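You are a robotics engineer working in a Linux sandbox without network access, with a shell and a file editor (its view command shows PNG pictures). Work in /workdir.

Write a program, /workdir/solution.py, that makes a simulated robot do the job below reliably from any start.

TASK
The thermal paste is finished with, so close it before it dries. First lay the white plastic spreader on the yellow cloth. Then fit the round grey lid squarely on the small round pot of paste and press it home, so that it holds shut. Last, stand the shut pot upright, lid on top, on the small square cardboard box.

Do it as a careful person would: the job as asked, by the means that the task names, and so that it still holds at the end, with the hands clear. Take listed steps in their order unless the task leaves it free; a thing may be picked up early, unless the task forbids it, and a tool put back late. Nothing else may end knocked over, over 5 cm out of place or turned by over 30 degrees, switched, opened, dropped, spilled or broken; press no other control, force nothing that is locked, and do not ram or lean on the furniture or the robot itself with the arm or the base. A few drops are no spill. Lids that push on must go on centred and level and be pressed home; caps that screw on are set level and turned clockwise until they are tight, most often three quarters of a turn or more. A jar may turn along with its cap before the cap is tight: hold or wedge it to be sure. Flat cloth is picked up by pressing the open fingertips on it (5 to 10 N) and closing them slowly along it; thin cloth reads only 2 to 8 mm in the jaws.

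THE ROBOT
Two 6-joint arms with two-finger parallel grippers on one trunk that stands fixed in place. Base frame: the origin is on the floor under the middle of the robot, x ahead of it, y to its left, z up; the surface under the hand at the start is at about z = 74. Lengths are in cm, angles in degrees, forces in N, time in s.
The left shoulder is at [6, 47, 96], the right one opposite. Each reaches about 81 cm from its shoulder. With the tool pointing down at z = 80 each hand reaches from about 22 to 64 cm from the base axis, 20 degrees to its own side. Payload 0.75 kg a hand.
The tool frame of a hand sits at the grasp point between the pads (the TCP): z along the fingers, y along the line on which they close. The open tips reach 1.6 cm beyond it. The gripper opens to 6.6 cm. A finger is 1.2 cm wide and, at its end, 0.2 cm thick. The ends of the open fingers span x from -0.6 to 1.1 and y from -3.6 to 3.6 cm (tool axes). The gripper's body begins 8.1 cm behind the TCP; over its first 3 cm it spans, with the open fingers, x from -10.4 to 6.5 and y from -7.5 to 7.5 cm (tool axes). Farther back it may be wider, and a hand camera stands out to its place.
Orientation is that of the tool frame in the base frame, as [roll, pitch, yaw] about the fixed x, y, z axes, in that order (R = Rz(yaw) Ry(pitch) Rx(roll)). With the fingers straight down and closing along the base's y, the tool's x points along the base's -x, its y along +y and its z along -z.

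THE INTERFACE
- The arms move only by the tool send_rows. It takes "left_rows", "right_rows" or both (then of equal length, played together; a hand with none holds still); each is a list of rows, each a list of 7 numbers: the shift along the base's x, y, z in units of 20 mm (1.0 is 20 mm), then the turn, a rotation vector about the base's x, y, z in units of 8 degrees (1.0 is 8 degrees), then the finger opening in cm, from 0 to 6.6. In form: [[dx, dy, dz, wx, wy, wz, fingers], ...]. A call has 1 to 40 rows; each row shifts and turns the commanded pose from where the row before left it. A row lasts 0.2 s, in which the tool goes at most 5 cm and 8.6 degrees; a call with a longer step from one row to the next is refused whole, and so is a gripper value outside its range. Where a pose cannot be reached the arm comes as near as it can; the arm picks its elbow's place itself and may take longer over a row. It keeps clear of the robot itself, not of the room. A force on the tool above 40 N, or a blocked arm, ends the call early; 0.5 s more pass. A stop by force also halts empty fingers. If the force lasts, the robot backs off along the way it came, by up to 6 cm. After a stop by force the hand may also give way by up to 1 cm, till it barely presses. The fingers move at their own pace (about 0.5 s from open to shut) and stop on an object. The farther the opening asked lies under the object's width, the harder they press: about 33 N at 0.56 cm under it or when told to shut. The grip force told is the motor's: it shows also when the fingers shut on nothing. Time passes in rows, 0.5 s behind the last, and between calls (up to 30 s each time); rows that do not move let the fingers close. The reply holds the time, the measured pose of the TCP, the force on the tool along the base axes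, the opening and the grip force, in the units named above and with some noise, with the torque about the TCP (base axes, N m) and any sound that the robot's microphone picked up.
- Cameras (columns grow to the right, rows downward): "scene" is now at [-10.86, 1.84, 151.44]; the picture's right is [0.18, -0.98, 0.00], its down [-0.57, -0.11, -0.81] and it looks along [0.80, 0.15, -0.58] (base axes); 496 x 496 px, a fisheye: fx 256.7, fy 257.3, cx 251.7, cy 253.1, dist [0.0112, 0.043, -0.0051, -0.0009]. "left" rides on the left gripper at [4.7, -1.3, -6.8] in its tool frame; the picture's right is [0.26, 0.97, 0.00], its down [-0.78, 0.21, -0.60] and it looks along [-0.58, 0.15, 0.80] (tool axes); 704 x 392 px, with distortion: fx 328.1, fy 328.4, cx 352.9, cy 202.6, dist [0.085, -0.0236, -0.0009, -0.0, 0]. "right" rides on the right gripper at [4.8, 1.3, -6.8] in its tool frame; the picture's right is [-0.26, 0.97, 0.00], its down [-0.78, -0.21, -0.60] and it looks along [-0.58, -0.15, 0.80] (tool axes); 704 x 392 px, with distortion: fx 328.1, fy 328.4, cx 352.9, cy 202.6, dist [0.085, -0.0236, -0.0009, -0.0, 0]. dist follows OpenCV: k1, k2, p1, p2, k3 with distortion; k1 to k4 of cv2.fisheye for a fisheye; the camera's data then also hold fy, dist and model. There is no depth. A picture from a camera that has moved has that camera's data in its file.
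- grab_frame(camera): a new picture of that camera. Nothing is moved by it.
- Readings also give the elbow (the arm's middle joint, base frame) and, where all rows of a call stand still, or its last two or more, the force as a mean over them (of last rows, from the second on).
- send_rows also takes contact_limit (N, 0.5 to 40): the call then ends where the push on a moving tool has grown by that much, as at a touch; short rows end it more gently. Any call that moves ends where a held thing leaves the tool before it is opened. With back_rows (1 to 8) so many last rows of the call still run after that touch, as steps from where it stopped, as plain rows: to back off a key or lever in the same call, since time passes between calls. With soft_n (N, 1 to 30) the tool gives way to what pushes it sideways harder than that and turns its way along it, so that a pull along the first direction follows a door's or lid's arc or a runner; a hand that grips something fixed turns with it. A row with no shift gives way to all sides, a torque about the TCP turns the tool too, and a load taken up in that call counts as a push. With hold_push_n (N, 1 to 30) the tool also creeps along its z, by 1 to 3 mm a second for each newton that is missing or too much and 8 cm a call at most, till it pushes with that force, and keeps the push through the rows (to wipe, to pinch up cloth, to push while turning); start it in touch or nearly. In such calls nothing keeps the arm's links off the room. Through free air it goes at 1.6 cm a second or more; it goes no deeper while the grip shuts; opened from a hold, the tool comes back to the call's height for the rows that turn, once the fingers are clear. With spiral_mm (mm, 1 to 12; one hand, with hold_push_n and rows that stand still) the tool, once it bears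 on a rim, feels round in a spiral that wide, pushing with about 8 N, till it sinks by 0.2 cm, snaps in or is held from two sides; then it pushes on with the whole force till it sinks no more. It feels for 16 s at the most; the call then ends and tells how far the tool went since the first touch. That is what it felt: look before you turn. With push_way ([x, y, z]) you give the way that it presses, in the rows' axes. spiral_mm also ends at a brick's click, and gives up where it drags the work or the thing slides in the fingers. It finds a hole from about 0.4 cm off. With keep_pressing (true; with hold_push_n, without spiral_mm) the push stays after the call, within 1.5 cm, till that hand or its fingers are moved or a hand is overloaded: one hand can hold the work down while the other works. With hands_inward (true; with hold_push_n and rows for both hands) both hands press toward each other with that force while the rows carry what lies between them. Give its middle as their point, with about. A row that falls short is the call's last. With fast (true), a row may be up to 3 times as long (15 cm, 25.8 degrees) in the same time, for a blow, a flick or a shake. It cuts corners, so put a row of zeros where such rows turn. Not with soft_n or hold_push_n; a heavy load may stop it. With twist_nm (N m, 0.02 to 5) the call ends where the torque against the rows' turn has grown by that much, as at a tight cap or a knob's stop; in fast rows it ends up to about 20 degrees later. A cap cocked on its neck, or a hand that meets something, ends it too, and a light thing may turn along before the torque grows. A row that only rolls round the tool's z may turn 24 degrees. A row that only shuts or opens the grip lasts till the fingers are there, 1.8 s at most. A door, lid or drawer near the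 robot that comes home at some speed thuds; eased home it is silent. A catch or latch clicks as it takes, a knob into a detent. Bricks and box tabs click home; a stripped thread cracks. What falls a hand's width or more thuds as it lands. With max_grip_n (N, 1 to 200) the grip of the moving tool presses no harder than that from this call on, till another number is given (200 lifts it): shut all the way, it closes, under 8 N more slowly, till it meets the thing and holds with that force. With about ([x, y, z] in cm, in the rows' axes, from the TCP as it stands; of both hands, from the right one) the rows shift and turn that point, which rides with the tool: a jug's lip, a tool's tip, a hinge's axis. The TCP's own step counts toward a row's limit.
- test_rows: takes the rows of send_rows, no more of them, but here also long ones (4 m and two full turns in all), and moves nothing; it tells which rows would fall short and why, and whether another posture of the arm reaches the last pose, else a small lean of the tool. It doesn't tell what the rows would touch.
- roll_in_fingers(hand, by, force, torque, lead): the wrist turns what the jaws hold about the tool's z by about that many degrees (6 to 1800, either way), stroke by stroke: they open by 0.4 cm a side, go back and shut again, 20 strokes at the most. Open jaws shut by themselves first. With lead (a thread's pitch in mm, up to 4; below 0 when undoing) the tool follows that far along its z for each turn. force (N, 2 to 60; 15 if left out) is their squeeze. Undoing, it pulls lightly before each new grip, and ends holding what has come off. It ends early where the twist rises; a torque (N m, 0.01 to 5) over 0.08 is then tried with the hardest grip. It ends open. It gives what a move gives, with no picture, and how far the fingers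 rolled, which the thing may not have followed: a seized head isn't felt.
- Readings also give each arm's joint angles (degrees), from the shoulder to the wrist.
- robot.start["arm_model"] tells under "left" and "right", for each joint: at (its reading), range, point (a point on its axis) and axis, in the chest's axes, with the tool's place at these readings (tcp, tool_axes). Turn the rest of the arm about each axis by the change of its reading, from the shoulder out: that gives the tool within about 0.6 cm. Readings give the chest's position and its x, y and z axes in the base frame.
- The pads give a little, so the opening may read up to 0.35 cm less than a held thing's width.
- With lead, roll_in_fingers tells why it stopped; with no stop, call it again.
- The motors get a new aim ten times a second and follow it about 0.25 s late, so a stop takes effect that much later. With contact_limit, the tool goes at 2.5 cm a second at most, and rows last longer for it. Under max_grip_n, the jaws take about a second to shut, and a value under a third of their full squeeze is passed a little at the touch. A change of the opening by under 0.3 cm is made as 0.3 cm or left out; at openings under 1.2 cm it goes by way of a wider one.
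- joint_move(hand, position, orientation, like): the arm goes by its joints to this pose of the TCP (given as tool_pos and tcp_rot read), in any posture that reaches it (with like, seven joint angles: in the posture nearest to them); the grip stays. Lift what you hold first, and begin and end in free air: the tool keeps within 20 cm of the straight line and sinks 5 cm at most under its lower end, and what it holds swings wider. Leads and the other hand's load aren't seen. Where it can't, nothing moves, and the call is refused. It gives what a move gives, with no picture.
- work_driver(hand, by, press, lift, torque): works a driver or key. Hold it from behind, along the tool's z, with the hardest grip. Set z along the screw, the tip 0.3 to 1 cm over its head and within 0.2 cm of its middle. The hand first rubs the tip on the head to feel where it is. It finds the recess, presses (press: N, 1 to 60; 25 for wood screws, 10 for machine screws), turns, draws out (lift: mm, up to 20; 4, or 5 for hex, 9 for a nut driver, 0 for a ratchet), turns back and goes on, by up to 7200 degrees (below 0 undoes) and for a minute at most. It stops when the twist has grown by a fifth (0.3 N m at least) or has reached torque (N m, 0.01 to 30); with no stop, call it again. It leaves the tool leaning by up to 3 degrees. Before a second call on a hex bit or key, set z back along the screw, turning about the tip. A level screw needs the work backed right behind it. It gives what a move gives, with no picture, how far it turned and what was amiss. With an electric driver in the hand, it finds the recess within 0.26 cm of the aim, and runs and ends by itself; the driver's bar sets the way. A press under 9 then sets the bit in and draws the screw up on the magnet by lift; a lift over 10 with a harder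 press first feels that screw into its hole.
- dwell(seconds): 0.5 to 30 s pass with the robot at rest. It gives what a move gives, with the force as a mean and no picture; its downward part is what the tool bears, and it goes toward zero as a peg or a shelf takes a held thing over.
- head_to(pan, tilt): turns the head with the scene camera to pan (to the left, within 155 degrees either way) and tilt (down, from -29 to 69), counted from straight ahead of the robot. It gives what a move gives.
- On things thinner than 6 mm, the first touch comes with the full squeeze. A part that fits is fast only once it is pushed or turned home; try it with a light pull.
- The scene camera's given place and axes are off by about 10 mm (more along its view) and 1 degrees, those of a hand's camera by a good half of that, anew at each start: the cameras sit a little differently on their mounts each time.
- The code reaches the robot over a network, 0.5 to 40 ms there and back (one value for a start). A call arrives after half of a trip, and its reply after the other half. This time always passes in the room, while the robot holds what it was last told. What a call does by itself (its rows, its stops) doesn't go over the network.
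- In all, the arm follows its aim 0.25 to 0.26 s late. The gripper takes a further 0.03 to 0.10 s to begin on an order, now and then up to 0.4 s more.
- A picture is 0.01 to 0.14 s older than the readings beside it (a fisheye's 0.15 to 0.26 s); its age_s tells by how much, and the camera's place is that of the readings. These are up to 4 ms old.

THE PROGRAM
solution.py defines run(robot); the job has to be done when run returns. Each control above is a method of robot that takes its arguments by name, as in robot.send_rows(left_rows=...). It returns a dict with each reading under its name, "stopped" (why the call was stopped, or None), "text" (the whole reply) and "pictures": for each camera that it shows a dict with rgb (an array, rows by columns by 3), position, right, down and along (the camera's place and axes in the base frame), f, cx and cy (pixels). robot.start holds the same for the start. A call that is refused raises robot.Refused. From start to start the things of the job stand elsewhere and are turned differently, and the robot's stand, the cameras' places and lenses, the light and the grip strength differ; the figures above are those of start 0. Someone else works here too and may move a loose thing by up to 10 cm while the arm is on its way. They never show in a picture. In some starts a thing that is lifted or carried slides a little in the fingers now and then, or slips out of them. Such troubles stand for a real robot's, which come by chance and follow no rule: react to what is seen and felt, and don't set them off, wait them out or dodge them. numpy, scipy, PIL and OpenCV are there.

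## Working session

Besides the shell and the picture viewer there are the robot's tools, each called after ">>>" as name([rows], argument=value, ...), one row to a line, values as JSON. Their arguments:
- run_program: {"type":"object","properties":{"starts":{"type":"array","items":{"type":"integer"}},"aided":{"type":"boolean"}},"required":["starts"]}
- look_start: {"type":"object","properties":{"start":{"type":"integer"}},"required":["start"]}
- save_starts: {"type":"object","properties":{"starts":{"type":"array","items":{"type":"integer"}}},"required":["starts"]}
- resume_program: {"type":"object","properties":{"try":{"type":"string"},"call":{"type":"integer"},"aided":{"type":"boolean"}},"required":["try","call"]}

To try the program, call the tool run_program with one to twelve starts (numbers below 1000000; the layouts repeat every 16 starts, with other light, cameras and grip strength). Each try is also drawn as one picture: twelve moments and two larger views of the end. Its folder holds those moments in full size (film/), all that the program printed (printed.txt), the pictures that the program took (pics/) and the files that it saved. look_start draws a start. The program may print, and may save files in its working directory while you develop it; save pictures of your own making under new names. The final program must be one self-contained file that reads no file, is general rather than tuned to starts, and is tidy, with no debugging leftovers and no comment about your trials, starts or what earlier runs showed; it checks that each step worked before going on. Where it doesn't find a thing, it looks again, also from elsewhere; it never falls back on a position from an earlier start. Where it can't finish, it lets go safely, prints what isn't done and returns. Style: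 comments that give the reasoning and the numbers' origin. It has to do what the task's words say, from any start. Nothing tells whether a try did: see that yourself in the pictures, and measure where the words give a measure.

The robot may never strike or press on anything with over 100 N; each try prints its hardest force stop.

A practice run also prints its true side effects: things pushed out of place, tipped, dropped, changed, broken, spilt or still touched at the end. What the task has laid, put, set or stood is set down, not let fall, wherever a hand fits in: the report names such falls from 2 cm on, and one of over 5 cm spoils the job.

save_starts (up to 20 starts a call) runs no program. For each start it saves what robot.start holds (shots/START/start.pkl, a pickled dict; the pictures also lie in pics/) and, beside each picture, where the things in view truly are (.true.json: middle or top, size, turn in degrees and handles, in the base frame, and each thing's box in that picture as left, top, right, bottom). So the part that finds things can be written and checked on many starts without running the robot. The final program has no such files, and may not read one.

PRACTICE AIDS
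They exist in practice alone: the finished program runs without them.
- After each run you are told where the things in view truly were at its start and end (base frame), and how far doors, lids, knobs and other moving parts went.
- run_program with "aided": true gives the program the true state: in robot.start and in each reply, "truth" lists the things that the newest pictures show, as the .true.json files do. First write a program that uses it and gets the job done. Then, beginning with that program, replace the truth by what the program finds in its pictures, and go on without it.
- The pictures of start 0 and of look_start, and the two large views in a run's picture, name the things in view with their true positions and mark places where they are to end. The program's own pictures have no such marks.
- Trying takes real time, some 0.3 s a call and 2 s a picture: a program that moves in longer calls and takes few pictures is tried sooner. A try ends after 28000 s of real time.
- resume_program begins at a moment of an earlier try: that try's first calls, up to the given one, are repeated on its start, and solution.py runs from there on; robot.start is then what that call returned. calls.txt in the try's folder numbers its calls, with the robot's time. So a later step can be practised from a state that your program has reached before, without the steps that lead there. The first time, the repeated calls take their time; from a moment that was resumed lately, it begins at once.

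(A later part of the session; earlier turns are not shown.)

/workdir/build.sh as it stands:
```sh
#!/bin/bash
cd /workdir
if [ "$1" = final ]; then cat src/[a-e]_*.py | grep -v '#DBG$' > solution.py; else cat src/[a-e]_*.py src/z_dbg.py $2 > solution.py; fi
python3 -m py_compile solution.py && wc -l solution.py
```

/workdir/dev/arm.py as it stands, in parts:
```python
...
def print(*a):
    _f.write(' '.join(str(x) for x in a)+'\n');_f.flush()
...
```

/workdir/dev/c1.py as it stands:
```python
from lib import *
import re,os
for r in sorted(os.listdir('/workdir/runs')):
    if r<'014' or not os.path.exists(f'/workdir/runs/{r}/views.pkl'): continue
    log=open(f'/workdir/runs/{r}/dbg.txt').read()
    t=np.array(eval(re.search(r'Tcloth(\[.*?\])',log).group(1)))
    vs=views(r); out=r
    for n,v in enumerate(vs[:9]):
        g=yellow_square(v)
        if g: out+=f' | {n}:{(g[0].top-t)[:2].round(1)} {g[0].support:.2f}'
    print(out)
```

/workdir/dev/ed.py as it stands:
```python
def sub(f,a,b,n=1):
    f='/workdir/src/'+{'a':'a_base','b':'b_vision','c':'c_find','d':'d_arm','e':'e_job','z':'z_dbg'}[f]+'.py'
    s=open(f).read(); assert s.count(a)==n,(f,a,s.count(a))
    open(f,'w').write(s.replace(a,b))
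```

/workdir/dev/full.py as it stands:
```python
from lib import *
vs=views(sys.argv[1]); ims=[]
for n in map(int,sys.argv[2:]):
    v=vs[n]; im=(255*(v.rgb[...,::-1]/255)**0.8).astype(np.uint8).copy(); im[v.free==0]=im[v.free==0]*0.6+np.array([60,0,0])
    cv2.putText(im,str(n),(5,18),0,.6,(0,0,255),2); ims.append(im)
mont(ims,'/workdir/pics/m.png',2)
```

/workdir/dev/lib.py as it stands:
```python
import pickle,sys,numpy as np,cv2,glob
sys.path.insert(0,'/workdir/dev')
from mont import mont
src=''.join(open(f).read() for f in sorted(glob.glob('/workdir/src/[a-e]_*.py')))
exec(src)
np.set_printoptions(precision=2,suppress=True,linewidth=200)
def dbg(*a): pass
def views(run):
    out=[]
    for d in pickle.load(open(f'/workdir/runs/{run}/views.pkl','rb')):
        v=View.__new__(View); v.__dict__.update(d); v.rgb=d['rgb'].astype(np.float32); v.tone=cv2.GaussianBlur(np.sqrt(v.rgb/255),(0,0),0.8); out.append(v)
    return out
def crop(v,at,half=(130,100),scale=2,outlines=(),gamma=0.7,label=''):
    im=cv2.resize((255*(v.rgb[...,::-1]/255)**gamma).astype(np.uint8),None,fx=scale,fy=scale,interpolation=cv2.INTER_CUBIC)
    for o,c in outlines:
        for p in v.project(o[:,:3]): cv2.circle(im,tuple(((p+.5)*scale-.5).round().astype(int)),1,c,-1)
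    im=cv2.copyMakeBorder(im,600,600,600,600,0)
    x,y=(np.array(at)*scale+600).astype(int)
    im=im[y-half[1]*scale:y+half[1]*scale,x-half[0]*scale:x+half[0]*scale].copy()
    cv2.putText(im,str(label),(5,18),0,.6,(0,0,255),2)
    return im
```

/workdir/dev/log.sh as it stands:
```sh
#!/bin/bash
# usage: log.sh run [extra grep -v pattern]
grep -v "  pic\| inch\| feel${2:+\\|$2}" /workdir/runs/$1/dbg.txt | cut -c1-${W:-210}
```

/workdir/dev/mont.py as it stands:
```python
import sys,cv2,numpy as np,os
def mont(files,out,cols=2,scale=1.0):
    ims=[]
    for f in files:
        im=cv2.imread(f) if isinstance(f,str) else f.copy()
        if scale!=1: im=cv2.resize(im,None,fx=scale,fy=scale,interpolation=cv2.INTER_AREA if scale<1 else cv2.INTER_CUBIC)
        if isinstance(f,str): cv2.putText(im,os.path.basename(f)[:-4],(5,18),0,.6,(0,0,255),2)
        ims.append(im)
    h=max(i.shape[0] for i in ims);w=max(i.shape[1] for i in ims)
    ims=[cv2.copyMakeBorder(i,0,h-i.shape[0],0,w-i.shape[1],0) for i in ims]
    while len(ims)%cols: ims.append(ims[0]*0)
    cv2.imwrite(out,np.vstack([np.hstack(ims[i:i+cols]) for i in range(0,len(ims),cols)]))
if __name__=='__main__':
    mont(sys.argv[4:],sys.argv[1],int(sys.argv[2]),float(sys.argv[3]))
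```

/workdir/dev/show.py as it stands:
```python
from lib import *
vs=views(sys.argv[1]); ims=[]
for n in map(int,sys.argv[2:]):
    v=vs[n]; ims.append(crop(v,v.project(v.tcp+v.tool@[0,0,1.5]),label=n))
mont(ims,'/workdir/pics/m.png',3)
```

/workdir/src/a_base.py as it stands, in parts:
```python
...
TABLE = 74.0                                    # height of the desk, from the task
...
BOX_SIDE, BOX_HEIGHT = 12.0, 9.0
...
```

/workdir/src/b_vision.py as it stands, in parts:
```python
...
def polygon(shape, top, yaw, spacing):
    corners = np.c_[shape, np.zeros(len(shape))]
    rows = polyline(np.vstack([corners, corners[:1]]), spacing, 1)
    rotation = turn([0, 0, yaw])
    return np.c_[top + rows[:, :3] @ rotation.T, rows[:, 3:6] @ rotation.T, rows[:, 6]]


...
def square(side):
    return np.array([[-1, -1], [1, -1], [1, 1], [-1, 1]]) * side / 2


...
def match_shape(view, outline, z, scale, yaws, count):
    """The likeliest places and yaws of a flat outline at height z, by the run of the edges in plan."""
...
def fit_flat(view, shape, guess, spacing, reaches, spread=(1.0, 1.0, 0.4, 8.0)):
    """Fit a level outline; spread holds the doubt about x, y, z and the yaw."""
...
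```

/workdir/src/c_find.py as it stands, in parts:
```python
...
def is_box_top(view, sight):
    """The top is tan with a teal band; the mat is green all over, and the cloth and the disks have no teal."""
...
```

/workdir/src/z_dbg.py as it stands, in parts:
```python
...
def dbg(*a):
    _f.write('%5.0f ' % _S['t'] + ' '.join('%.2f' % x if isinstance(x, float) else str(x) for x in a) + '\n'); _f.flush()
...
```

```bash
cd /workdir/dev && python3 - <<'E'
from ed import sub
sub('c','1, -1) * shown','1, -2) * shown')
E
python3 c1.py | cut -c1-200; cd ..; ./build.sh
cat > dev/sum.sh <<'E'
#!/bin/bash
# usage: sum.sh prefix : one-line digest of each run's log
for d in /workdir/runs/$1_*; do echo "## $(basename $d)"; grep -h "TROUBLE\|MOVED\|STOP\|Traceback\|Error\|  no \|final\|HEARD" $d/dbg.txt | cut -c1-${W:-150} | head -${N:-14}; done
E
chmod +x dev/sum.sh
```

```text
014_start0 | 0:[2.7 1.5] 1.00 | 1:[1.  0.1] 0.94 | 3:[0.5 0.6] 0.84 | 4:[-0.8  0.1] 0.44 | 5:[-0.9  0.2] 0.21 | 6:[0.2 0.8] 0.44 | 7:[0.7 1.6] 0.87
014_start3 | 0:[1.5 0.1] 1.00 | 1:[0.7 1.4] 0.93 | 3:[2.3 2. ] 0.41 | 4:[0.5 1.8] 0.52 | 5:[1.4 2.4] 1.00 | 6:[0. 1.] 0.23 | 8:[0.  1.6] 0.33
014_start9 | 0:[ 0.7 -0.1] 1.00 | 1:[ 0.  -0.7] 0.89 | 6:[0. 0.] 0.30 | 7:[-0.5  0.3] 0.89
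015_start1 | 0:[ 1.2 -0.3] 0.99 | 1:[0.  1.3] 0.89 | 3:[0.5 1.1] 0.56 | 4:[-0.6 -0.1] 0.36 | 5:[-0.5 -0. ] 0.20 | 6:[0.  0.8] 0.44 | 7:[0.  1.3] 0.92
015_start11 | 0:[0.4 1.9] 1.00 | 1:[0.5 1.1] 0.97 | 2:[0.5 1.1] 0.96 | 4:[1.6 1. ] 0.71 | 5:[1.4 0.6] 0.23 | 7:[0.3 1.2] 0.43 | 8:[0.  1.3] 0.73
015_start12 | 0:[ 0.2 -0. ] 1.00 | 1:[-0.2 -1.9] 0.81 | 2:[-0.5 -2.2] 0.86 | 3:[ 0.2 -0. ] 1.00 | 4:[-0.2 -1.7] 0.80 | 7:[-0.5 -2.2] 0.83 | 8:[-1.  -1.2] 0.48
015_start4 | 0:[ 0.9 -1.8] 1.00 | 1:[-0.1  0.9] 0.83 | 5:[0.  1.3] 0.45 | 6:[-0.1  0.5] 0.28 | 7:[-0.2  1. ] 0.39 | 8:[-0.1  0.4] 0.31
015_start7 | 0:[-0.9  2. ] 1.00 | 1:[-1.3  1. ] 0.97 | 3:[0.3 1. ] 0.65
015_start8 | 0:[-1.2  1.5] 0.99 | 1:[-1.5  2.6] 0.98 | 3:[0.  1.6] 0.53 | 4:[1.5 1.3] 0.42 | 5:[2.5 1.8] 0.34 | 6:[-0.5  1. ] 0.36 | 7:[-1.   1.8] 0.91 | 8:[1.5 3. ] 0.22
1356 solution.py
```

>>> run_program(starts=[4,11,12,13,14,15], aided=true)

```text
start 4: the program ran to its end; ended at 159 s after 150 calls; force stops 0; side effects: none; picture: runs/016_start4/film.png
truly, at the start (base frame, cm): paste spreader middle [28.0, -18.4, 74.2], turned -137.0 degrees; yellow lint-free cloth middle [30.5, 3.7, 74.1], its own corners [[22.3, -4.6, 74.1], [37.7, -4.5, 74.1], [38.2, 11.0, 74.1], [22.8, 10.9, 74.1]], 100% lying open; pot of thermal paste middle [35.9, -20.5, 74.9], turned 50.0 degrees; boxed cooler middle [50.0, -28.6, 78.5], turned -29.0 degrees; lid of the paste pot middle [36.0, -29.0, 74.3], turned 0.0 degrees; network card middle [47.2, -49.9, 75.1], turned 0.0 degrees; yellow-tagged hard disk middle [48.8, 7.5, 75.3], turned 90.0 degrees; usb stick middle [56.0, -13.0, 74.4], turned 0.0 degrees; white-tagged hard disk middle [48.8, 19.5, 75.3], turned 90.0 degrees; dusting brush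 middle [61.0, -51.7, 74.6], turned 90.0 degrees; bottle of cleaning alcohol trigger middle [60.9, 28.0, 92.0], turned to -0.0 degrees (shut 0.0, open 20.0)
truly, at the end (base frame, cm): paste spreader middle [29.5, 3.6, 74.4], turned -118.0 degrees; yellow lint-free cloth middle [30.2, 3.8, 74.1], its own corners [[22.0, -4.3, 74.1], [37.4, -4.3, 74.1], [37.9, 11.1, 74.1], [22.5, 11.1, 74.1]], 100% lying open; pot of thermal paste middle [49.9, -28.4, 83.9], turned 35.0 degrees; boxed cooler middle [50.0, -28.6, 78.5], turned -29.0 degrees; lid of the paste pot middle [49.9, -28.4, 84.8], turned -10.0 degrees; usb stick middle [56.0, -13.0, 74.4], turned 0.0 degrees; network card middle [47.2, -49.9, 75.1], turned 0.0 degrees; dusting brush middle [61.0, -51.7, 74.6], turned 90.0 degrees; bottle of cleaning alcohol trigger middle [60.9, 28.0, 92.0], turned to -0.0 degrees (shut 0.0, open 20.0); monitor power button middle [82.2, -38.0, 85.4], slid to -0.0 (shut 0.0, open 0.2); test monitor middle [83.8, -19.5, 93.2], turned 0.0 degrees; case screw middle [44.0, 51.9, 74.8], turned 0.0 degrees; case screw middle [44.0, 54.2, 74.8], turned 51.0 degrees; case screw middle [46.0, 52.1, 74.8], turned 17.0 degrees; screw dish middle [46.0, 53.0, 74.9], turned 0.0 degrees; case screw middle [46.0, 54.0, 74.8], turned 68.0 degrees
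truly, parts that move: bottle of cleaning alcohol trigger turns from 0 (shut) to 20 (open) degrees: -0 at the start, -0 to -0 on the way, -0 at the end; monitor power button slides from 0 (shut) to 2 (open) mm: -0 at the start, -0 to -0 on the way, -0 at the end
Done.

start 11: the program ran to its end; ended at 158 s after 148 calls; force stops 0; side effects: none; picture: runs/016_start11/film.png
truly, at the start (base frame, cm): paste spreader middle [33.6, -6.6, 74.2], turned 8.0 degrees; yellow lint-free cloth middle [35.5, 8.7, 74.1], its own corners [[27.3, 0.4, 74.1], [42.7, 0.5, 74.1], [43.2, 16.0, 74.1], [27.8, 15.9, 74.1]], 100% lying open; pot of thermal paste middle [32.3, -17.7, 74.9], turned 174.0 degrees; boxed cooler middle [60.9, -20.3, 78.5], turned 18.0 degrees; lid of the paste pot middle [41.0, -24.0, 74.3], turned 0.0 degrees; yellow-tagged hard disk middle [53.8, 12.5, 75.3], turned 90.0 degrees; network card middle [52.2, -44.9, 75.1], turned 0.0 degrees; white-tagged hard disk middle [53.8, 24.5, 75.3], turned 90.0 degrees; bottle of cleaning alcohol trigger middle [65.9, 33.0, 92.0], turned to -0.0 degrees (shut 0.0, open 20.0); dusting brush middle [66.0, -46.7, 74.6], turned 90.0 degrees
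truly, at the end (base frame, cm): paste spreader middle [35.5, 8.5, 74.4], turned 66.0 degrees; yellow lint-free cloth middle [35.2, 8.8, 74.1], its own corners [[27.2, 0.4, 74.1], [42.6, 0.9, 74.1], [42.7, 16.3, 74.1], [27.4, 15.9, 74.1]], 100% lying open; pot of thermal paste middle [61.1, -20.4, 83.9], turned 158.0 degrees; boxed cooler middle [60.9, -20.3, 78.5], turned 18.0 degrees; lid of the paste pot middle [61.1, -20.4, 84.8], turned -7.0 degrees; usb stick middle [61.0, -8.0, 74.4], turned 0.0 degrees; test monitor middle [88.8, -14.5, 93.2], turned 0.0 degrees; network card middle [52.2, -44.9, 75.1], turned 0.0 degrees; dusting brush middle [66.0, -46.7, 74.6], turned 90.0 degrees; monitor power button middle [87.2, -33.0, 85.4], slid to -0.0 (shut 0.0, open 0.2); green antistatic mat top [61.0, -48.0, 74.2], turned 0.0 degrees; yellow-tagged hard disk middle [53.8, 12.5, 75.3], turned 90.0 degrees; video lead middle [84.8, -41.9, 75.2]; blue video plug middle [83.5, -44.0, 74.9], turned 95.0 degrees; bottle of cleaning alcohol trigger middle [65.9, 33.0, 92.0], turned to -0.0 degrees (shut 0.0, open 20.0); case screw middle [49.0, 56.9, 74.8], turned 0.0 degrees
truly, parts that move: bottle of cleaning alcohol trigger turns from 0 (shut) to 20 (open) degrees: -0 at the start, -0 to -0 on the way, -0 at the end; dock erase button slides from 0 (shut) to 2 (open) mm: -0 at the start, -0 to -0 on the way, -0 at the end; monitor power button slides from 0 (shut) to 2 (open) mm: -0 at the start, -0 to -0 on the way, -0 at the end
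Done.

start 12: the program ran to its end; ended at 181 s after 150 calls; force stops 0; side effects: none; picture: runs/016_start12/film.png
truly, at the start (base frame, cm): paste spreader middle [35.3, -8.9, 74.2], turned 136.0 degrees; yellow lint-free cloth middle [35.5, 3.7, 74.1], its own corners [[27.3, -4.6, 74.1], [42.7, -4.5, 74.1], [43.2, 11.0, 74.1], [27.8, 10.9, 74.1]], 100% lying open; pot of thermal paste middle [33.4, -27.5, 74.9], turned -41.0 degrees; boxed cooler middle [60.1, -29.3, 78.5], turned 125.0 degrees; lid of the paste pot middle [41.0, -29.0, 74.3], turned 0.0 degrees; yellow-tagged hard disk middle [53.8, 7.5, 75.3], turned 90.0 degrees; usb stick middle [61.0, -13.0, 74.4], turned 0.0 degrees; white-tagged hard disk middle [53.8, 19.5, 75.3], turned 90.0 degrees; network card middle [52.2, -49.9, 75.1], turned 0.0 degrees
truly, at the end (base frame, cm): paste spreader middle [35.8, 4.1, 74.4], turned 59.0 degrees; yellow lint-free cloth middle [35.5, 3.7, 74.1], its own corners [[27.3, -4.5, 74.1], [42.7, -4.5, 74.1], [43.2, 11.0, 74.1], [27.8, 10.9, 74.1]], 100% lying open; pot of thermal paste middle [60.4, -28.1, 83.9], turned -55.0 degrees; boxed cooler middle [61.2, -28.5, 78.5], turned 120.0 degrees; lid of the paste pot middle [60.4, -28.1, 84.8], turned -9.0 degrees; usb stick middle [61.0, -13.0, 74.4], turned 0.0 degrees; test monitor middle [88.8, -19.5, 93.2], turned 0.0 degrees; dusting brush middle [66.0, -51.7, 74.6], turned 90.0 degrees; monitor power button middle [87.2, -38.0, 85.4], slid to -0.0 (shut 0.0, open 0.2); network card middle [52.2, -49.9, 75.1], turned 0.0 degrees; green antistatic mat top [61.0, -53.0, 74.2], turned 0.0 degrees; video lead middle [84.8, -46.9, 75.2]; blue video plug middle [83.5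, -49.0, 74.9], turned 95.0 degrees; case screw middle [49.0, 51.9, 74.8], turned 0.0 degrees; case screw middle [49.0, 54.2, 74.8], turned 51.0 degrees; case screw middle [51.0, 52.1, 74.8], turned 17.0 degrees
truly, parts that move: bottle of cleaning alcohol trigger turns from 0 (shut) to 20 (open) degrees: -0 at the start, -0 to -0 on the way, -0 at the end; monitor power button slides from 0 (shut) to 2 (open) mm: -0 at the start, -0 to -0 on the way, -0 at the end
Done.

start 13: the program ran to its end; ended at 168 s after 153 calls; force stops 0; side effects: none; picture: runs/016_start13/film.png
truly, at the start (base frame, cm): paste spreader middle [38.2, -21.4, 74.2], turned 164.0 degrees; yellow lint-free cloth middle [40.5, 3.7, 74.1], its own corners [[32.3, -4.6, 74.1], [47.7, -4.5, 74.1], [48.2, 11.0, 74.1], [32.8, 10.9, 74.1]], 100% lying open; pot of thermal paste middle [47.9, -16.5, 74.9], turned 176.0 degrees; boxed cooler middle [65.5, -29.3, 78.5], turned -117.0 degrees; lid of the paste pot middle [46.0, -29.0, 74.3], turned 0.0 degrees; yellow-tagged hard disk middle [58.8, 7.5, 75.3], turned 90.0 degrees; network card middle [57.2, -49.9, 75.1], turned 0.0 degrees; white-tagged hard disk middle [58.8, 19.5, 75.3], turned 90.0 degrees; usb stick middle [66.0, -13.0, 74.4], turned 0.0 degrees; dusting brush middle [71.0, -51.7, 74.6], turned 90.0 degrees; eight gigabyte memory module middle [55.0, -65.0, 74.4], turned 0.0 degrees
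truly, at the end (base frame, cm): paste spreader middle [38.6, 2.3, 74.4], turned -124.0 degrees; yellow lint-free cloth middle [40.5, 3.7, 74.1], its own corners [[32.3, -4.6, 74.1], [47.7, -4.5, 74.1], [48.2, 11.0, 74.1], [32.8, 10.9, 74.1]], 100% lying open; pot of thermal paste middle [64.9, -28.3, 83.9], turned 152.0 degrees; boxed cooler middle [65.5, -29.3, 78.5], turned -117.0 degrees; lid of the paste pot middle [64.9, -28.3, 84.8], turned -11.0 degrees; usb stick middle [66.0, -13.0, 74.4], turned 0.0 degrees; network card middle [57.2, -49.9, 75.1], turned 0.0 degrees; dusting brush middle [71.0, -51.7, 74.6], turned 90.0 degrees; monitor power button middle [92.2, -38.0, 85.4], slid to -0.0 (shut 0.0, open 0.2); test monitor middle [93.8, -19.5, 93.2], turned 0.0 degrees; green antistatic mat top [66.0, -53.0, 74.2], turned 0.0 degrees; video lead middle [89.8, -46.9, 75.2]; blue video plug middle [88.5, -49.0, 74.9], turned 95.0 degrees; yellow-tagged hard disk middle [58.8, 7.5, 75.3], turned 90.0 degrees; eight gigabyte memory module middle [55.0, -65.0, 74.4], turned 0.0 degrees; case screw middle [54.0, 51.9, 74.8], turned 0.0 degrees
truly, parts that move: bottle of cleaning alcohol trigger turns from 0 (shut) to 20 (open) degrees: -0 at the start, -0 to -0 on the way, -0 at the end; monitor power button slides from 0 (shut) to 2 (open) mm: -0 at the start, -0 to -0 on the way, -0 at the end
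Trying again, since the pot is not where it was.
Done.

start 14: the program ran to its end; ended at 158 s after 152 calls; force stops 0; side effects: none; picture: runs/016_start14/film.png
truly, at the start (base frame, cm): paste spreader middle [26.8, -11.5, 74.2], turned -75.0 degrees; yellow lint-free cloth middle [30.5, 3.7, 74.1], its own corners [[22.3, -4.6, 74.1], [37.7, -4.5, 74.1], [38.2, 11.0, 74.1], [22.8, 10.9, 74.1]], 100% lying open; pot of thermal paste middle [25.9, -20.6, 74.9], turned 122.0 degrees; boxed cooler middle [56.4, -28.3, 78.5], turned 148.0 degrees; lid of the paste pot middle [36.0, -29.0, 74.3], turned 0.0 degrees; yellow-tagged hard disk middle [48.8, 7.5, 75.3], turned 90.0 degrees; usb stick middle [56.0, -13.0, 74.4], turned 0.0 degrees; white-tagged hard disk middle [48.8, 19.5, 75.3], turned 90.0 degrees; network card middle [47.2, -49.9, 75.1], turned 0.0 degrees; bottle of cleaning alcohol trigger middle [60.9, 28.0, 92.0], turned to -0.0 degrees (shut 0.0, open 20.0); dusting brush middle [61.0, -51.7, 74.6], turned 90.0 degrees; bottle of cleaning alcohol middle [64.0, 28.0, 85.2], turned 0.0 degrees; eight gigabyte memory module middle [45.0, -65.0, 74.4], turned 0.0 degrees
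truly, at the end (base frame, cm): paste spreader middle [30.3, 3.1, 74.4], turned -113.0 degrees; yellow lint-free cloth middle [30.5, 3.6, 74.1], its own corners [[22.3, -4.6, 74.1], [37.7, -4.5, 74.1], [38.2, 10.9, 74.1], [22.8, 10.9, 74.1]], 100% lying open; pot of thermal paste middle [56.4, -28.2, 83.9], turned 84.0 degrees; boxed cooler middle [56.4, -28.3, 78.5], turned 148.0 degrees; lid of the paste pot middle [56.4, -28.2, 84.8], turned -9.0 degrees; usb stick middle [56.0, -13.0, 74.4], turned 0.0 degrees; test monitor middle [83.8, -19.5, 93.2], turned 0.0 degrees; dusting brush middle [61.0, -51.7, 74.6], turned 90.0 degrees; monitor power button middle [82.2, -38.0, 85.4], slid to -0.0 (shut 0.0, open 0.2); network card middle [47.2, -49.9, 75.1], turned 0.0 degrees; bottle of cleaning alcohol trigger middle [60.9, 28.0, 92.0], turned to -0.0 degrees (shut 0.0, open 20.0); case screw middle [44.0, 51.9, 74.8], turned 0.0 degrees; green antistatic mat top [56.0, -53.0, 74.2], turned 0.0 degrees; video lead middle [79.8, -46.9, 75.2]; blue video plug middle [78.5, -49.0, 74.9], turned 95.0 degrees; case screw middle [44.0, 54.2, 74.8], turned 51.0 degrees
truly, parts that move: bottle of cleaning alcohol trigger turns from 0 (shut) to 20 (open) degrees: -0 at the start, -0 to -0 on the way, -0 at the end; monitor power button slides from 0 (shut) to 2 (open) mm: -0 at the start, -0 to -0 on the way, -0 at the end
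Done.

start 15: the program ran to its end; ended at 160 s after 140 calls; force stops 0; side effects: none; picture: runs/016_start15/film.png
truly, at the start (base frame, cm): paste spreader middle [29.7, -20.0, 74.2], turned -179.0 degrees; yellow lint-free cloth middle [30.5, 3.7, 74.1], its own corners [[22.3, -4.6, 74.1], [37.7, -4.5, 74.1], [38.2, 11.0, 74.1], [22.8, 10.9, 74.1]], 100% lying open; pot of thermal paste middle [27.2, -12.6, 74.9], turned -148.0 degrees; boxed cooler middle [62.9, -27.7, 78.5], turned 90.0 degrees; yellow-tagged hard disk middle [48.8, 7.5, 75.3], turned 90.0 degrees; white-tagged hard disk middle [48.8, 19.5, 75.3], turned 90.0 degrees; lid of the paste pot middle [36.0, -29.0, 74.3], turned 0.0 degrees; bottle of cleaning alcohol trigger middle [60.9, 28.0, 92.0], turned to -0.0 degrees (shut 0.0, open 20.0); network card middle [47.2, -49.9, 75.1], turned 0.0 degrees; usb stick middle [56.0, -13.0, 74.4], turned 0.0 degrees; dusting brush middle [61.0, -51.7, 74.6], turned 90.0 degrees; bottle of cleaning alcohol middle [64.0, 28.0, 85.2], turned 0.0 degrees; eight gigabyte memory module middle [45.0, -65.0, 74.4], turned 0.0 degrees; dock erase button middle [73.8, 12.0, 80.1], slid to -0.0 (shut 0.0, open 0.2); monitor power button middle [82.2, -38.0, 85.4], slid to -0.0 (shut 0.0, open 0.2)
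truly, at the end (base frame, cm): paste spreader middle [29.4, 2.6, 74.4], turned -112.0 degrees; yellow lint-free cloth middle [30.2, 3.7, 74.1], its own corners [[21.9, -4.5, 74.1], [37.3, -4.4, 74.1], [37.9, 11.0, 74.1], [22.5, 11.0, 74.1]], 100% lying open; pot of thermal paste middle [63.0, -27.2, 83.9], turned 175.0 degrees; boxed cooler middle [62.9, -27.7, 78.5], turned 90.0 degrees; lid of the paste pot middle [63.0, -27.2, 84.8], turned -13.0 degrees; usb stick middle [56.0, -13.0, 74.4], turned 0.0 degrees; test monitor middle [83.8, -19.5, 93.2], turned 0.0 degrees; monitor power button middle [82.2, -38.0, 85.4], slid to -0.0 (shut 0.0, open 0.2); dusting brush middle [61.0, -51.7, 74.6], turned 90.0 degrees; network card middle [47.2, -49.9, 75.1], turned 0.0 degrees; video lead middle [79.8, -46.9, 75.2]; blue video plug middle [78.5, -49.0, 74.9], turned 95.0 degrees; green antistatic mat top [56.0, -53.0, 74.2], turned 0.0 degrees; bottle of cleaning alcohol trigger middle [60.9, 28.0, 92.0], turned to -0.0 degrees (shut 0.0, open 20.0); case screw middle [44.0, 51.9, 74.8], turned 0.0 degrees; case screw middle [44.0, 54.2, 74.8], turned 51.0 degrees
truly, parts that move: bottle of cleaning alcohol trigger turns from 0 (shut) to 20 (open) degrees: -0 at the start, -0 to -0 on the way, -0 at the end; dock erase button slides from 0 (shut) to 2 (open) mm: -0 at the start, -0 to -0 on the way, -0 at the end; monitor power button slides from 0 (shut) to 2 (open) mm: -0 at the start, -0 to -0 on the way, -0 at the end
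Done.
```

```bash
cd /workdir && dev/sum.sh 016 | grep -v "HEARD heard: snap"; dev/log.sh 016_start12 "press \[\|held\|pot below" | cut -c1-170 | sed -n '1,60p'
```

```text
## 016_start11
  158 final [ 0.15 -0.08  2.3 ] 0.69 0.98 Tpot[61.1, -20.4, 83.9]0 Tlid[61.1, -20.4, 84.8]0 Tbox[60.9, -20.3, 78.5]0
## 016_start12
  147 MOVED boxed cooler [60.1, -29.3, 78.5] [61.2, -28.5, 78.5] 0 tcp [ 55.7  -30.83  86.93]
  151   no ('box',) at [ 59.51 -29.62  82.47] Tbox[61.2, -28.5, 78.5]0
  154   no ('box',) at [ 59.51 -29.62  82.47] Tbox[61.2, -28.5, 78.5]0
  181 final [-0.46  1.16  2.16] 6.72 0.96 Tpot[60.4, -28.1, 83.9]0 Tlid[60.4, -28.1, 84.8]0 Tbox[61.2, -28.5, 78.5]0
## 016_start13
   71 MOVED pot of thermal paste [47.9, -16.5, 74.9] [42.2, -17.8, 74.9] 0 tcp [ 46.67 -16.83  80.82]
   71 TROUBLE the pot is not where it was
   78   no ('pot', 'shut', 'stood') at [ 47.79 -16.12  76.19] Tpot[42.2, -17.8, 74.9]0
  168 final [0.12 0.29 1.79] 1.50 0.97 Tpot[64.9, -28.3, 83.9]0 Tlid[64.9, -28.3, 84.8]0 Tbox[65.5, -29.3, 78.5]0
## 016_start14
  158 final [0.26 0.01 2.14] 1.34 0.89 Tpot[56.4, -28.2, 83.9]0 Tlid[56.4, -28.2, 84.8]0 Tbox[56.4, -28.3, 78.5]0
## 016_start15
  160 final [0.07 0.57 2.11] 2.00 0.96 Tpot[63.0, -27.2, 83.9]0 Tlid[63.0, -27.2, 84.8]0 Tbox[62.9, -27.7, 78.5]0
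## 016_start4
  159 final [0.39 0.44 2.28] 2.99 0.96 Tpot[49.9, -28.4, 83.9]0 Tlid[49.9, -28.4, 84.8]0 Tbox[50.0, -28.6, 78.5]0
    0 == prepare
   13   saw cloth [35.25  2.   74.  ] yaw 0 slant 0.0 s 0.83 tilt [0. 0. 0.] Tcloth[35.5, 3.7, 74.1]
   13 choose [32.93 -1.79 79.03] [  7.74 -13.64  58.81] () room 10.00
   22 calib [-0.42 -0.09 -0.74 -0.15  0.35 -0.61] 1.00
   27   saw box [ 59.51 -29.62  82.47] yaw 35 slant 0.0 s 0.89 tilt [0. 0. 0.] Tbox[60.1, -29.3, 78.5]0
   27 == take_spreader
   32   saw spreader [35.54 -9.91 74.29] yaw 137 slant 0.0 s 0.78 tilt [0. 0. 0.] Tspreader[35.3, -8.9, 74.2]0
   32 around 0.00 Tcloth[35.5, 3.7, 74.1]
   32 choose [ 35.98 -10.32  75.59] [ 11.95  -4.7  136.6 ] ((0, 10, -0.6),) room 10.00
   36   saw spreader [35.57 -9.78 74.74] yaw 137 slant 0.0 s 0.94 tilt [0. 0. 0.] Tspreader[35.3, -8.9, 74.2]0
   37   saw spreader [35.58 -9.7  74.66] yaw 137 slant 0.0 s 0.93 tilt [0. 0. 0.] Tspreader[35.3, -8.9, 74.2]0
   52  gripped spreader 0.68 [ 35.93 -10.04  75.94] Tspreader[35.3, -9.0, 74.3]1
   53 == lay_spreader
   57   check failed cloth Tcloth[35.5, 3.7, 74.1]
   60   saw cloth [35.78  2.39 74.  ] yaw 0 slant 0.0 s 0.66 tilt [0. 0. 0.] Tcloth[35.5, 3.7, 74.1]
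   60 choose [35.78  2.39 75.8 ] [ 5.14 -9.1  58.76] () room 10.00
   79   saw spreader [36.27  3.17 74.1 ] yaw 59 slant 0.0 s 0.94 tilt [0. 0. 0.] Tspreader[35.8, 4.1, 74.4]0
   79 around 1.00 Tcloth[35.5, 3.7, 74.1]
   79 == tend_pot
   82   saw pot [ 33.81 -27.84  76.  ] yaw 0 slant 0.0 s 0.88 tilt [ 1.38 -2.28  0.  ] Tpot[33.4, -27.5, 74.9]0
   84   saw pot [ 33.85 -27.85  75.97] yaw 0 slant 0.0 s 0.93 tilt [ 1.41 -2.08 -0.  ] Tpot[33.4, -27.5, 74.9]0
   86   saw lid [ 41.3  -29.42  74.83] yaw 0 slant 0.0 s 0.91 tilt [ 0.46 -2.14  0.01] Tlid[41.0, -29.0, 74.3]0
   86 choose [ 40.98 -29.58  75.77] [  3.46 -14.73  26.32] (15,) room 1.68
   88   saw lid [ 41.46 -29.35  74.61] yaw 0 slant 0.0 s 0.97 tilt [ 0.6  -2.08  0.01] Tlid[41.0, -29.0, 74.3]0
   90   saw lid [ 41.47 -29.35  74.59] yaw 0 slant 0.0 s 0.98 tilt [ 0.91 -2.37  0.01] Tlid[41.0, -29.0, 74.3]0
   99  gripped lid 4.12 [ 41.25 -29.45  75.63] Tlid[41.0, -29.0, 74.4]0
  100 == seat_lid
  113 released Tpot[33.1, -27.9, 74.9]0 Tlid[33.1, -27.9, 76.0]0
  113 == tend_pot
  114   saw shut [ 33.48 -28.32  76.36] yaw 0 slant 0.9 s 0.96 tilt [ 0.91 -2.37  0.01] Tshut[33.1, -27.9, 76.0]0
  114 choose [ 33.48 -28.32  77.96] [ 0.   0.  34.2] () room 4.26
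  117   saw shut [ 33.52 -28.26  76.34] yaw 0 slant 0.9 s 0.91 tilt [ 0.91 -2.37  0.01] Tshut[33.1, -27.9, 76.0]0
  124 HEARD heard: snap
  128 pressed ['heard: snap'] Tpot[33.4, -27.6, 74.9]0 Tlid[33.4, -27.6, 75.8]0
  128 == tend_pot
  130   saw shut [ 33.79 -28.02  76.26] yaw 0 slant 0.5 s 0.97 tilt [ 0.91 -2.37  0.01] Tshut[33.4, -27.6, 75.8]0
  130 choose [ 33.72 -28.07  76.39] [ 3.   -9.7  34.24] (10,) room 5.44
  132   saw shut [ 33.84 -27.97  76.13] yaw 0 slant 0.8 s 0.96 tilt [ 0.91 -2.37  0.01] Tshut[33.4, -27.6, 75.8]0
  133   saw shut [ 33.86 -27.97  76.17] yaw 0 slant 0.3 s 0.95 tilt [ 0.91 -2.37  0.01] Tshut[33.4, -27.6, 75.8]0
  139  gripped shut 4.11 [ 33.87 -27.87  76.38] Tshut[33.4, -27.5, 75.9]0
  142   foot 0.00 21
  142   left behind? None False Tpot[33.5, -27.7, 77.1]21 Tlid[33.2, -27.9, 78.0]21
  142 == stand_pot
  142 choose [ 59.53 -29.61  84.81] [  1.75 -10.57  17.94] () room 10.00
  147 MOVED boxed cooler [60.1, -29.3, 78.5] [61.2, -28.5, 78.5] 0 tcp [ 55.7  -30.83  86.93]
  147   check failed box Tbox[61.2, -28.5, 78.5]0
  151   no ('box',) at [ 59.51 -29.62  82.47] Tbox[61.2, -28.5, 78.5]0
  154   no ('box',) at [ 59.51 -29.62  82.47] Tbox[61.2, -28.5, 78.5]0
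  167   saw box [ 61.61 -29.    82.92] yaw 30 slant 0.0 s 0.98 tilt [ 0.91 -2.37  0.01] Tbox[61.2, -28.5, 78.5]0
  167 choose [ 61.63 -28.99  85.26] [  1.74 -10.57  17.88] () room 10.00
  175 on box Tpot[60.5, -28.7, 83.9]0 Tlid[60.5, -28.7, 84.9]0
  181   saw stood [ 60.63 -28.22  85.08] yaw 0 slant 6.7 s 0.96 tilt [ 0.91 -2.37  0.01] Tstood[60.4, -28.1, 84.8]0
  181 final [-0.46  1.16  2.16] 6.72 0.96 Tpot[60.4, -28.1, 83.9]0 Tlid[60.4, -28.1, 84.8]0 Tbox[61.2, -28.5, 78.5]0
```

```bash
cd /workdir && awk '$1>=139' runs/016_start12/dbg.txt | grep -A1 "pic" | grep -v "^--" | cut -c1-150 | paste - -; cd dev; python3 show.py 016_start12 22 23 24 25 26 28
```

```text
  142   pic 25	  142   held lid [ 0.38 -0.14  1.67] [-5.99 -3.33] s 0.44 86 w 4.06 Tlid[33.2, -27.9, 78.0]21
  147   pic 26	  147   held shut [-1.1   0.25  1.44] [-43.16  -0.18] s 0.45 82 w 4.06 Tlid[54.9, -30.8, 85.1]11
  151   pic 27	  151   held shut [ 1.02  0.11 -0.02] [0.06 7.45] s 0.39 70 w 4.06 Tlid[49.4, -16.7, 96.9]2
  154   pic 28	  154   held shut [ 0.04 -0.32  1.31] [-26.4    0.65] s 0.37 87 w 4.06 Tlid[40.5, -13.2, 103.1]10
  160   pic 29	  167   pic 30
  167   held shut [-0.37 -0.69  0.88] [-40.82   0.77] s 0.45 78 w 4.06 Tlid[48.6, -16.4, 96.8]11	  181   pic 31
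  181   saw stood [ 60.63 -28.22  85.08] yaw 0 slant 6.7 s 0.96 tilt [ 0.91 -2.37  0.01] Tstood[60.4, -28.1, 84.8]0	
```

View /workdir/pics/m.png

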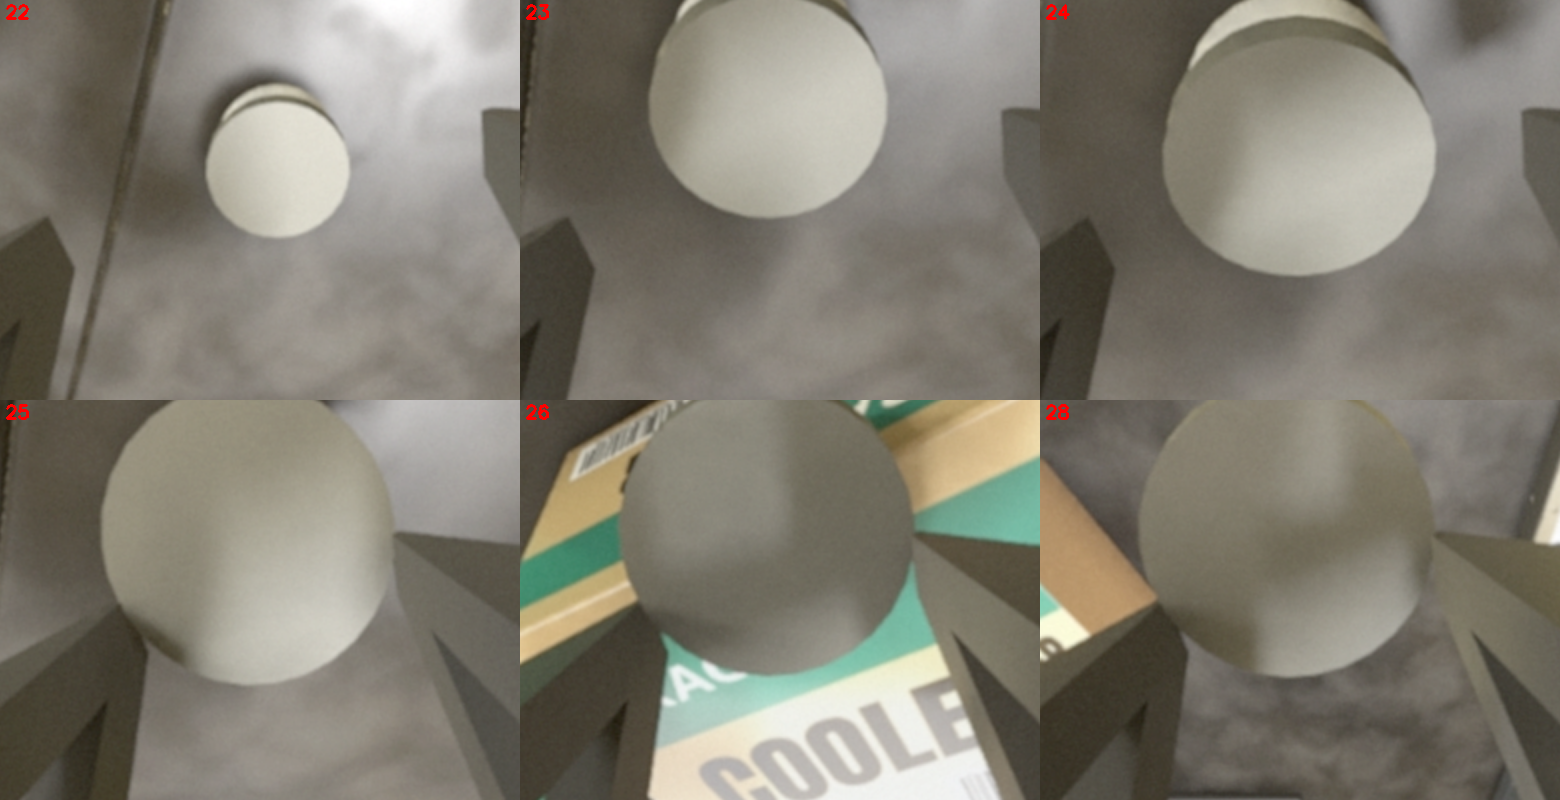

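```bash
cd /workdir/dev; python3 full.py 016_start12 26 27 28 30 31 8; python3 - <<'E'
from lib import *
vs=views('016_start12')
for n in (27,28,30):
    v=vs[n]
    ss=match_shape(v, polygon(square(BOX_SIDE), np.zeros(3), 0, 0.5), TABLE + BOX_HEIGHT, 2.5, range(0, 90, 6), 4)
    for s in ss[:2]:
        f=fit_flat(v, square(BOX_SIDE), s, 0.5, (12, 6, 3))
        print(n,s.top,s.yaw,round(s.support,2),is_box_top(v,s),f.top,f.support,f.shown,is_box_top(v,f))
E
```

```text
27 [ 61.4 -29.   83. ] 30 0.36 False [ 61.38 -29.02  82.94] 0.7959183673469388 49 True
27 [ 55.  -32.6  83. ] 30 0.34 False [ 56.05 -32.25  82.89] 0.4819277108433735 83 False
28 [ 61.8 -29.4  83. ] 30 0.37 False [ 61.51 -29.08  83.32] 1.0 49 False
28 [ 52.2 -41.   83. ] 0 0.36 False [ 52.27 -40.15  83.31] 0.6428571428571429 56 False
30 [ 61.4 -29.   83. ] 30 0.51 True [ 61.61 -29.    82.92] 0.9838709677419355 62 True
30 [ 65.4 -27.   83. ] 30 0.35 False [ 65.4  -26.81  82.92] 0.9777777777777777 45 False
```

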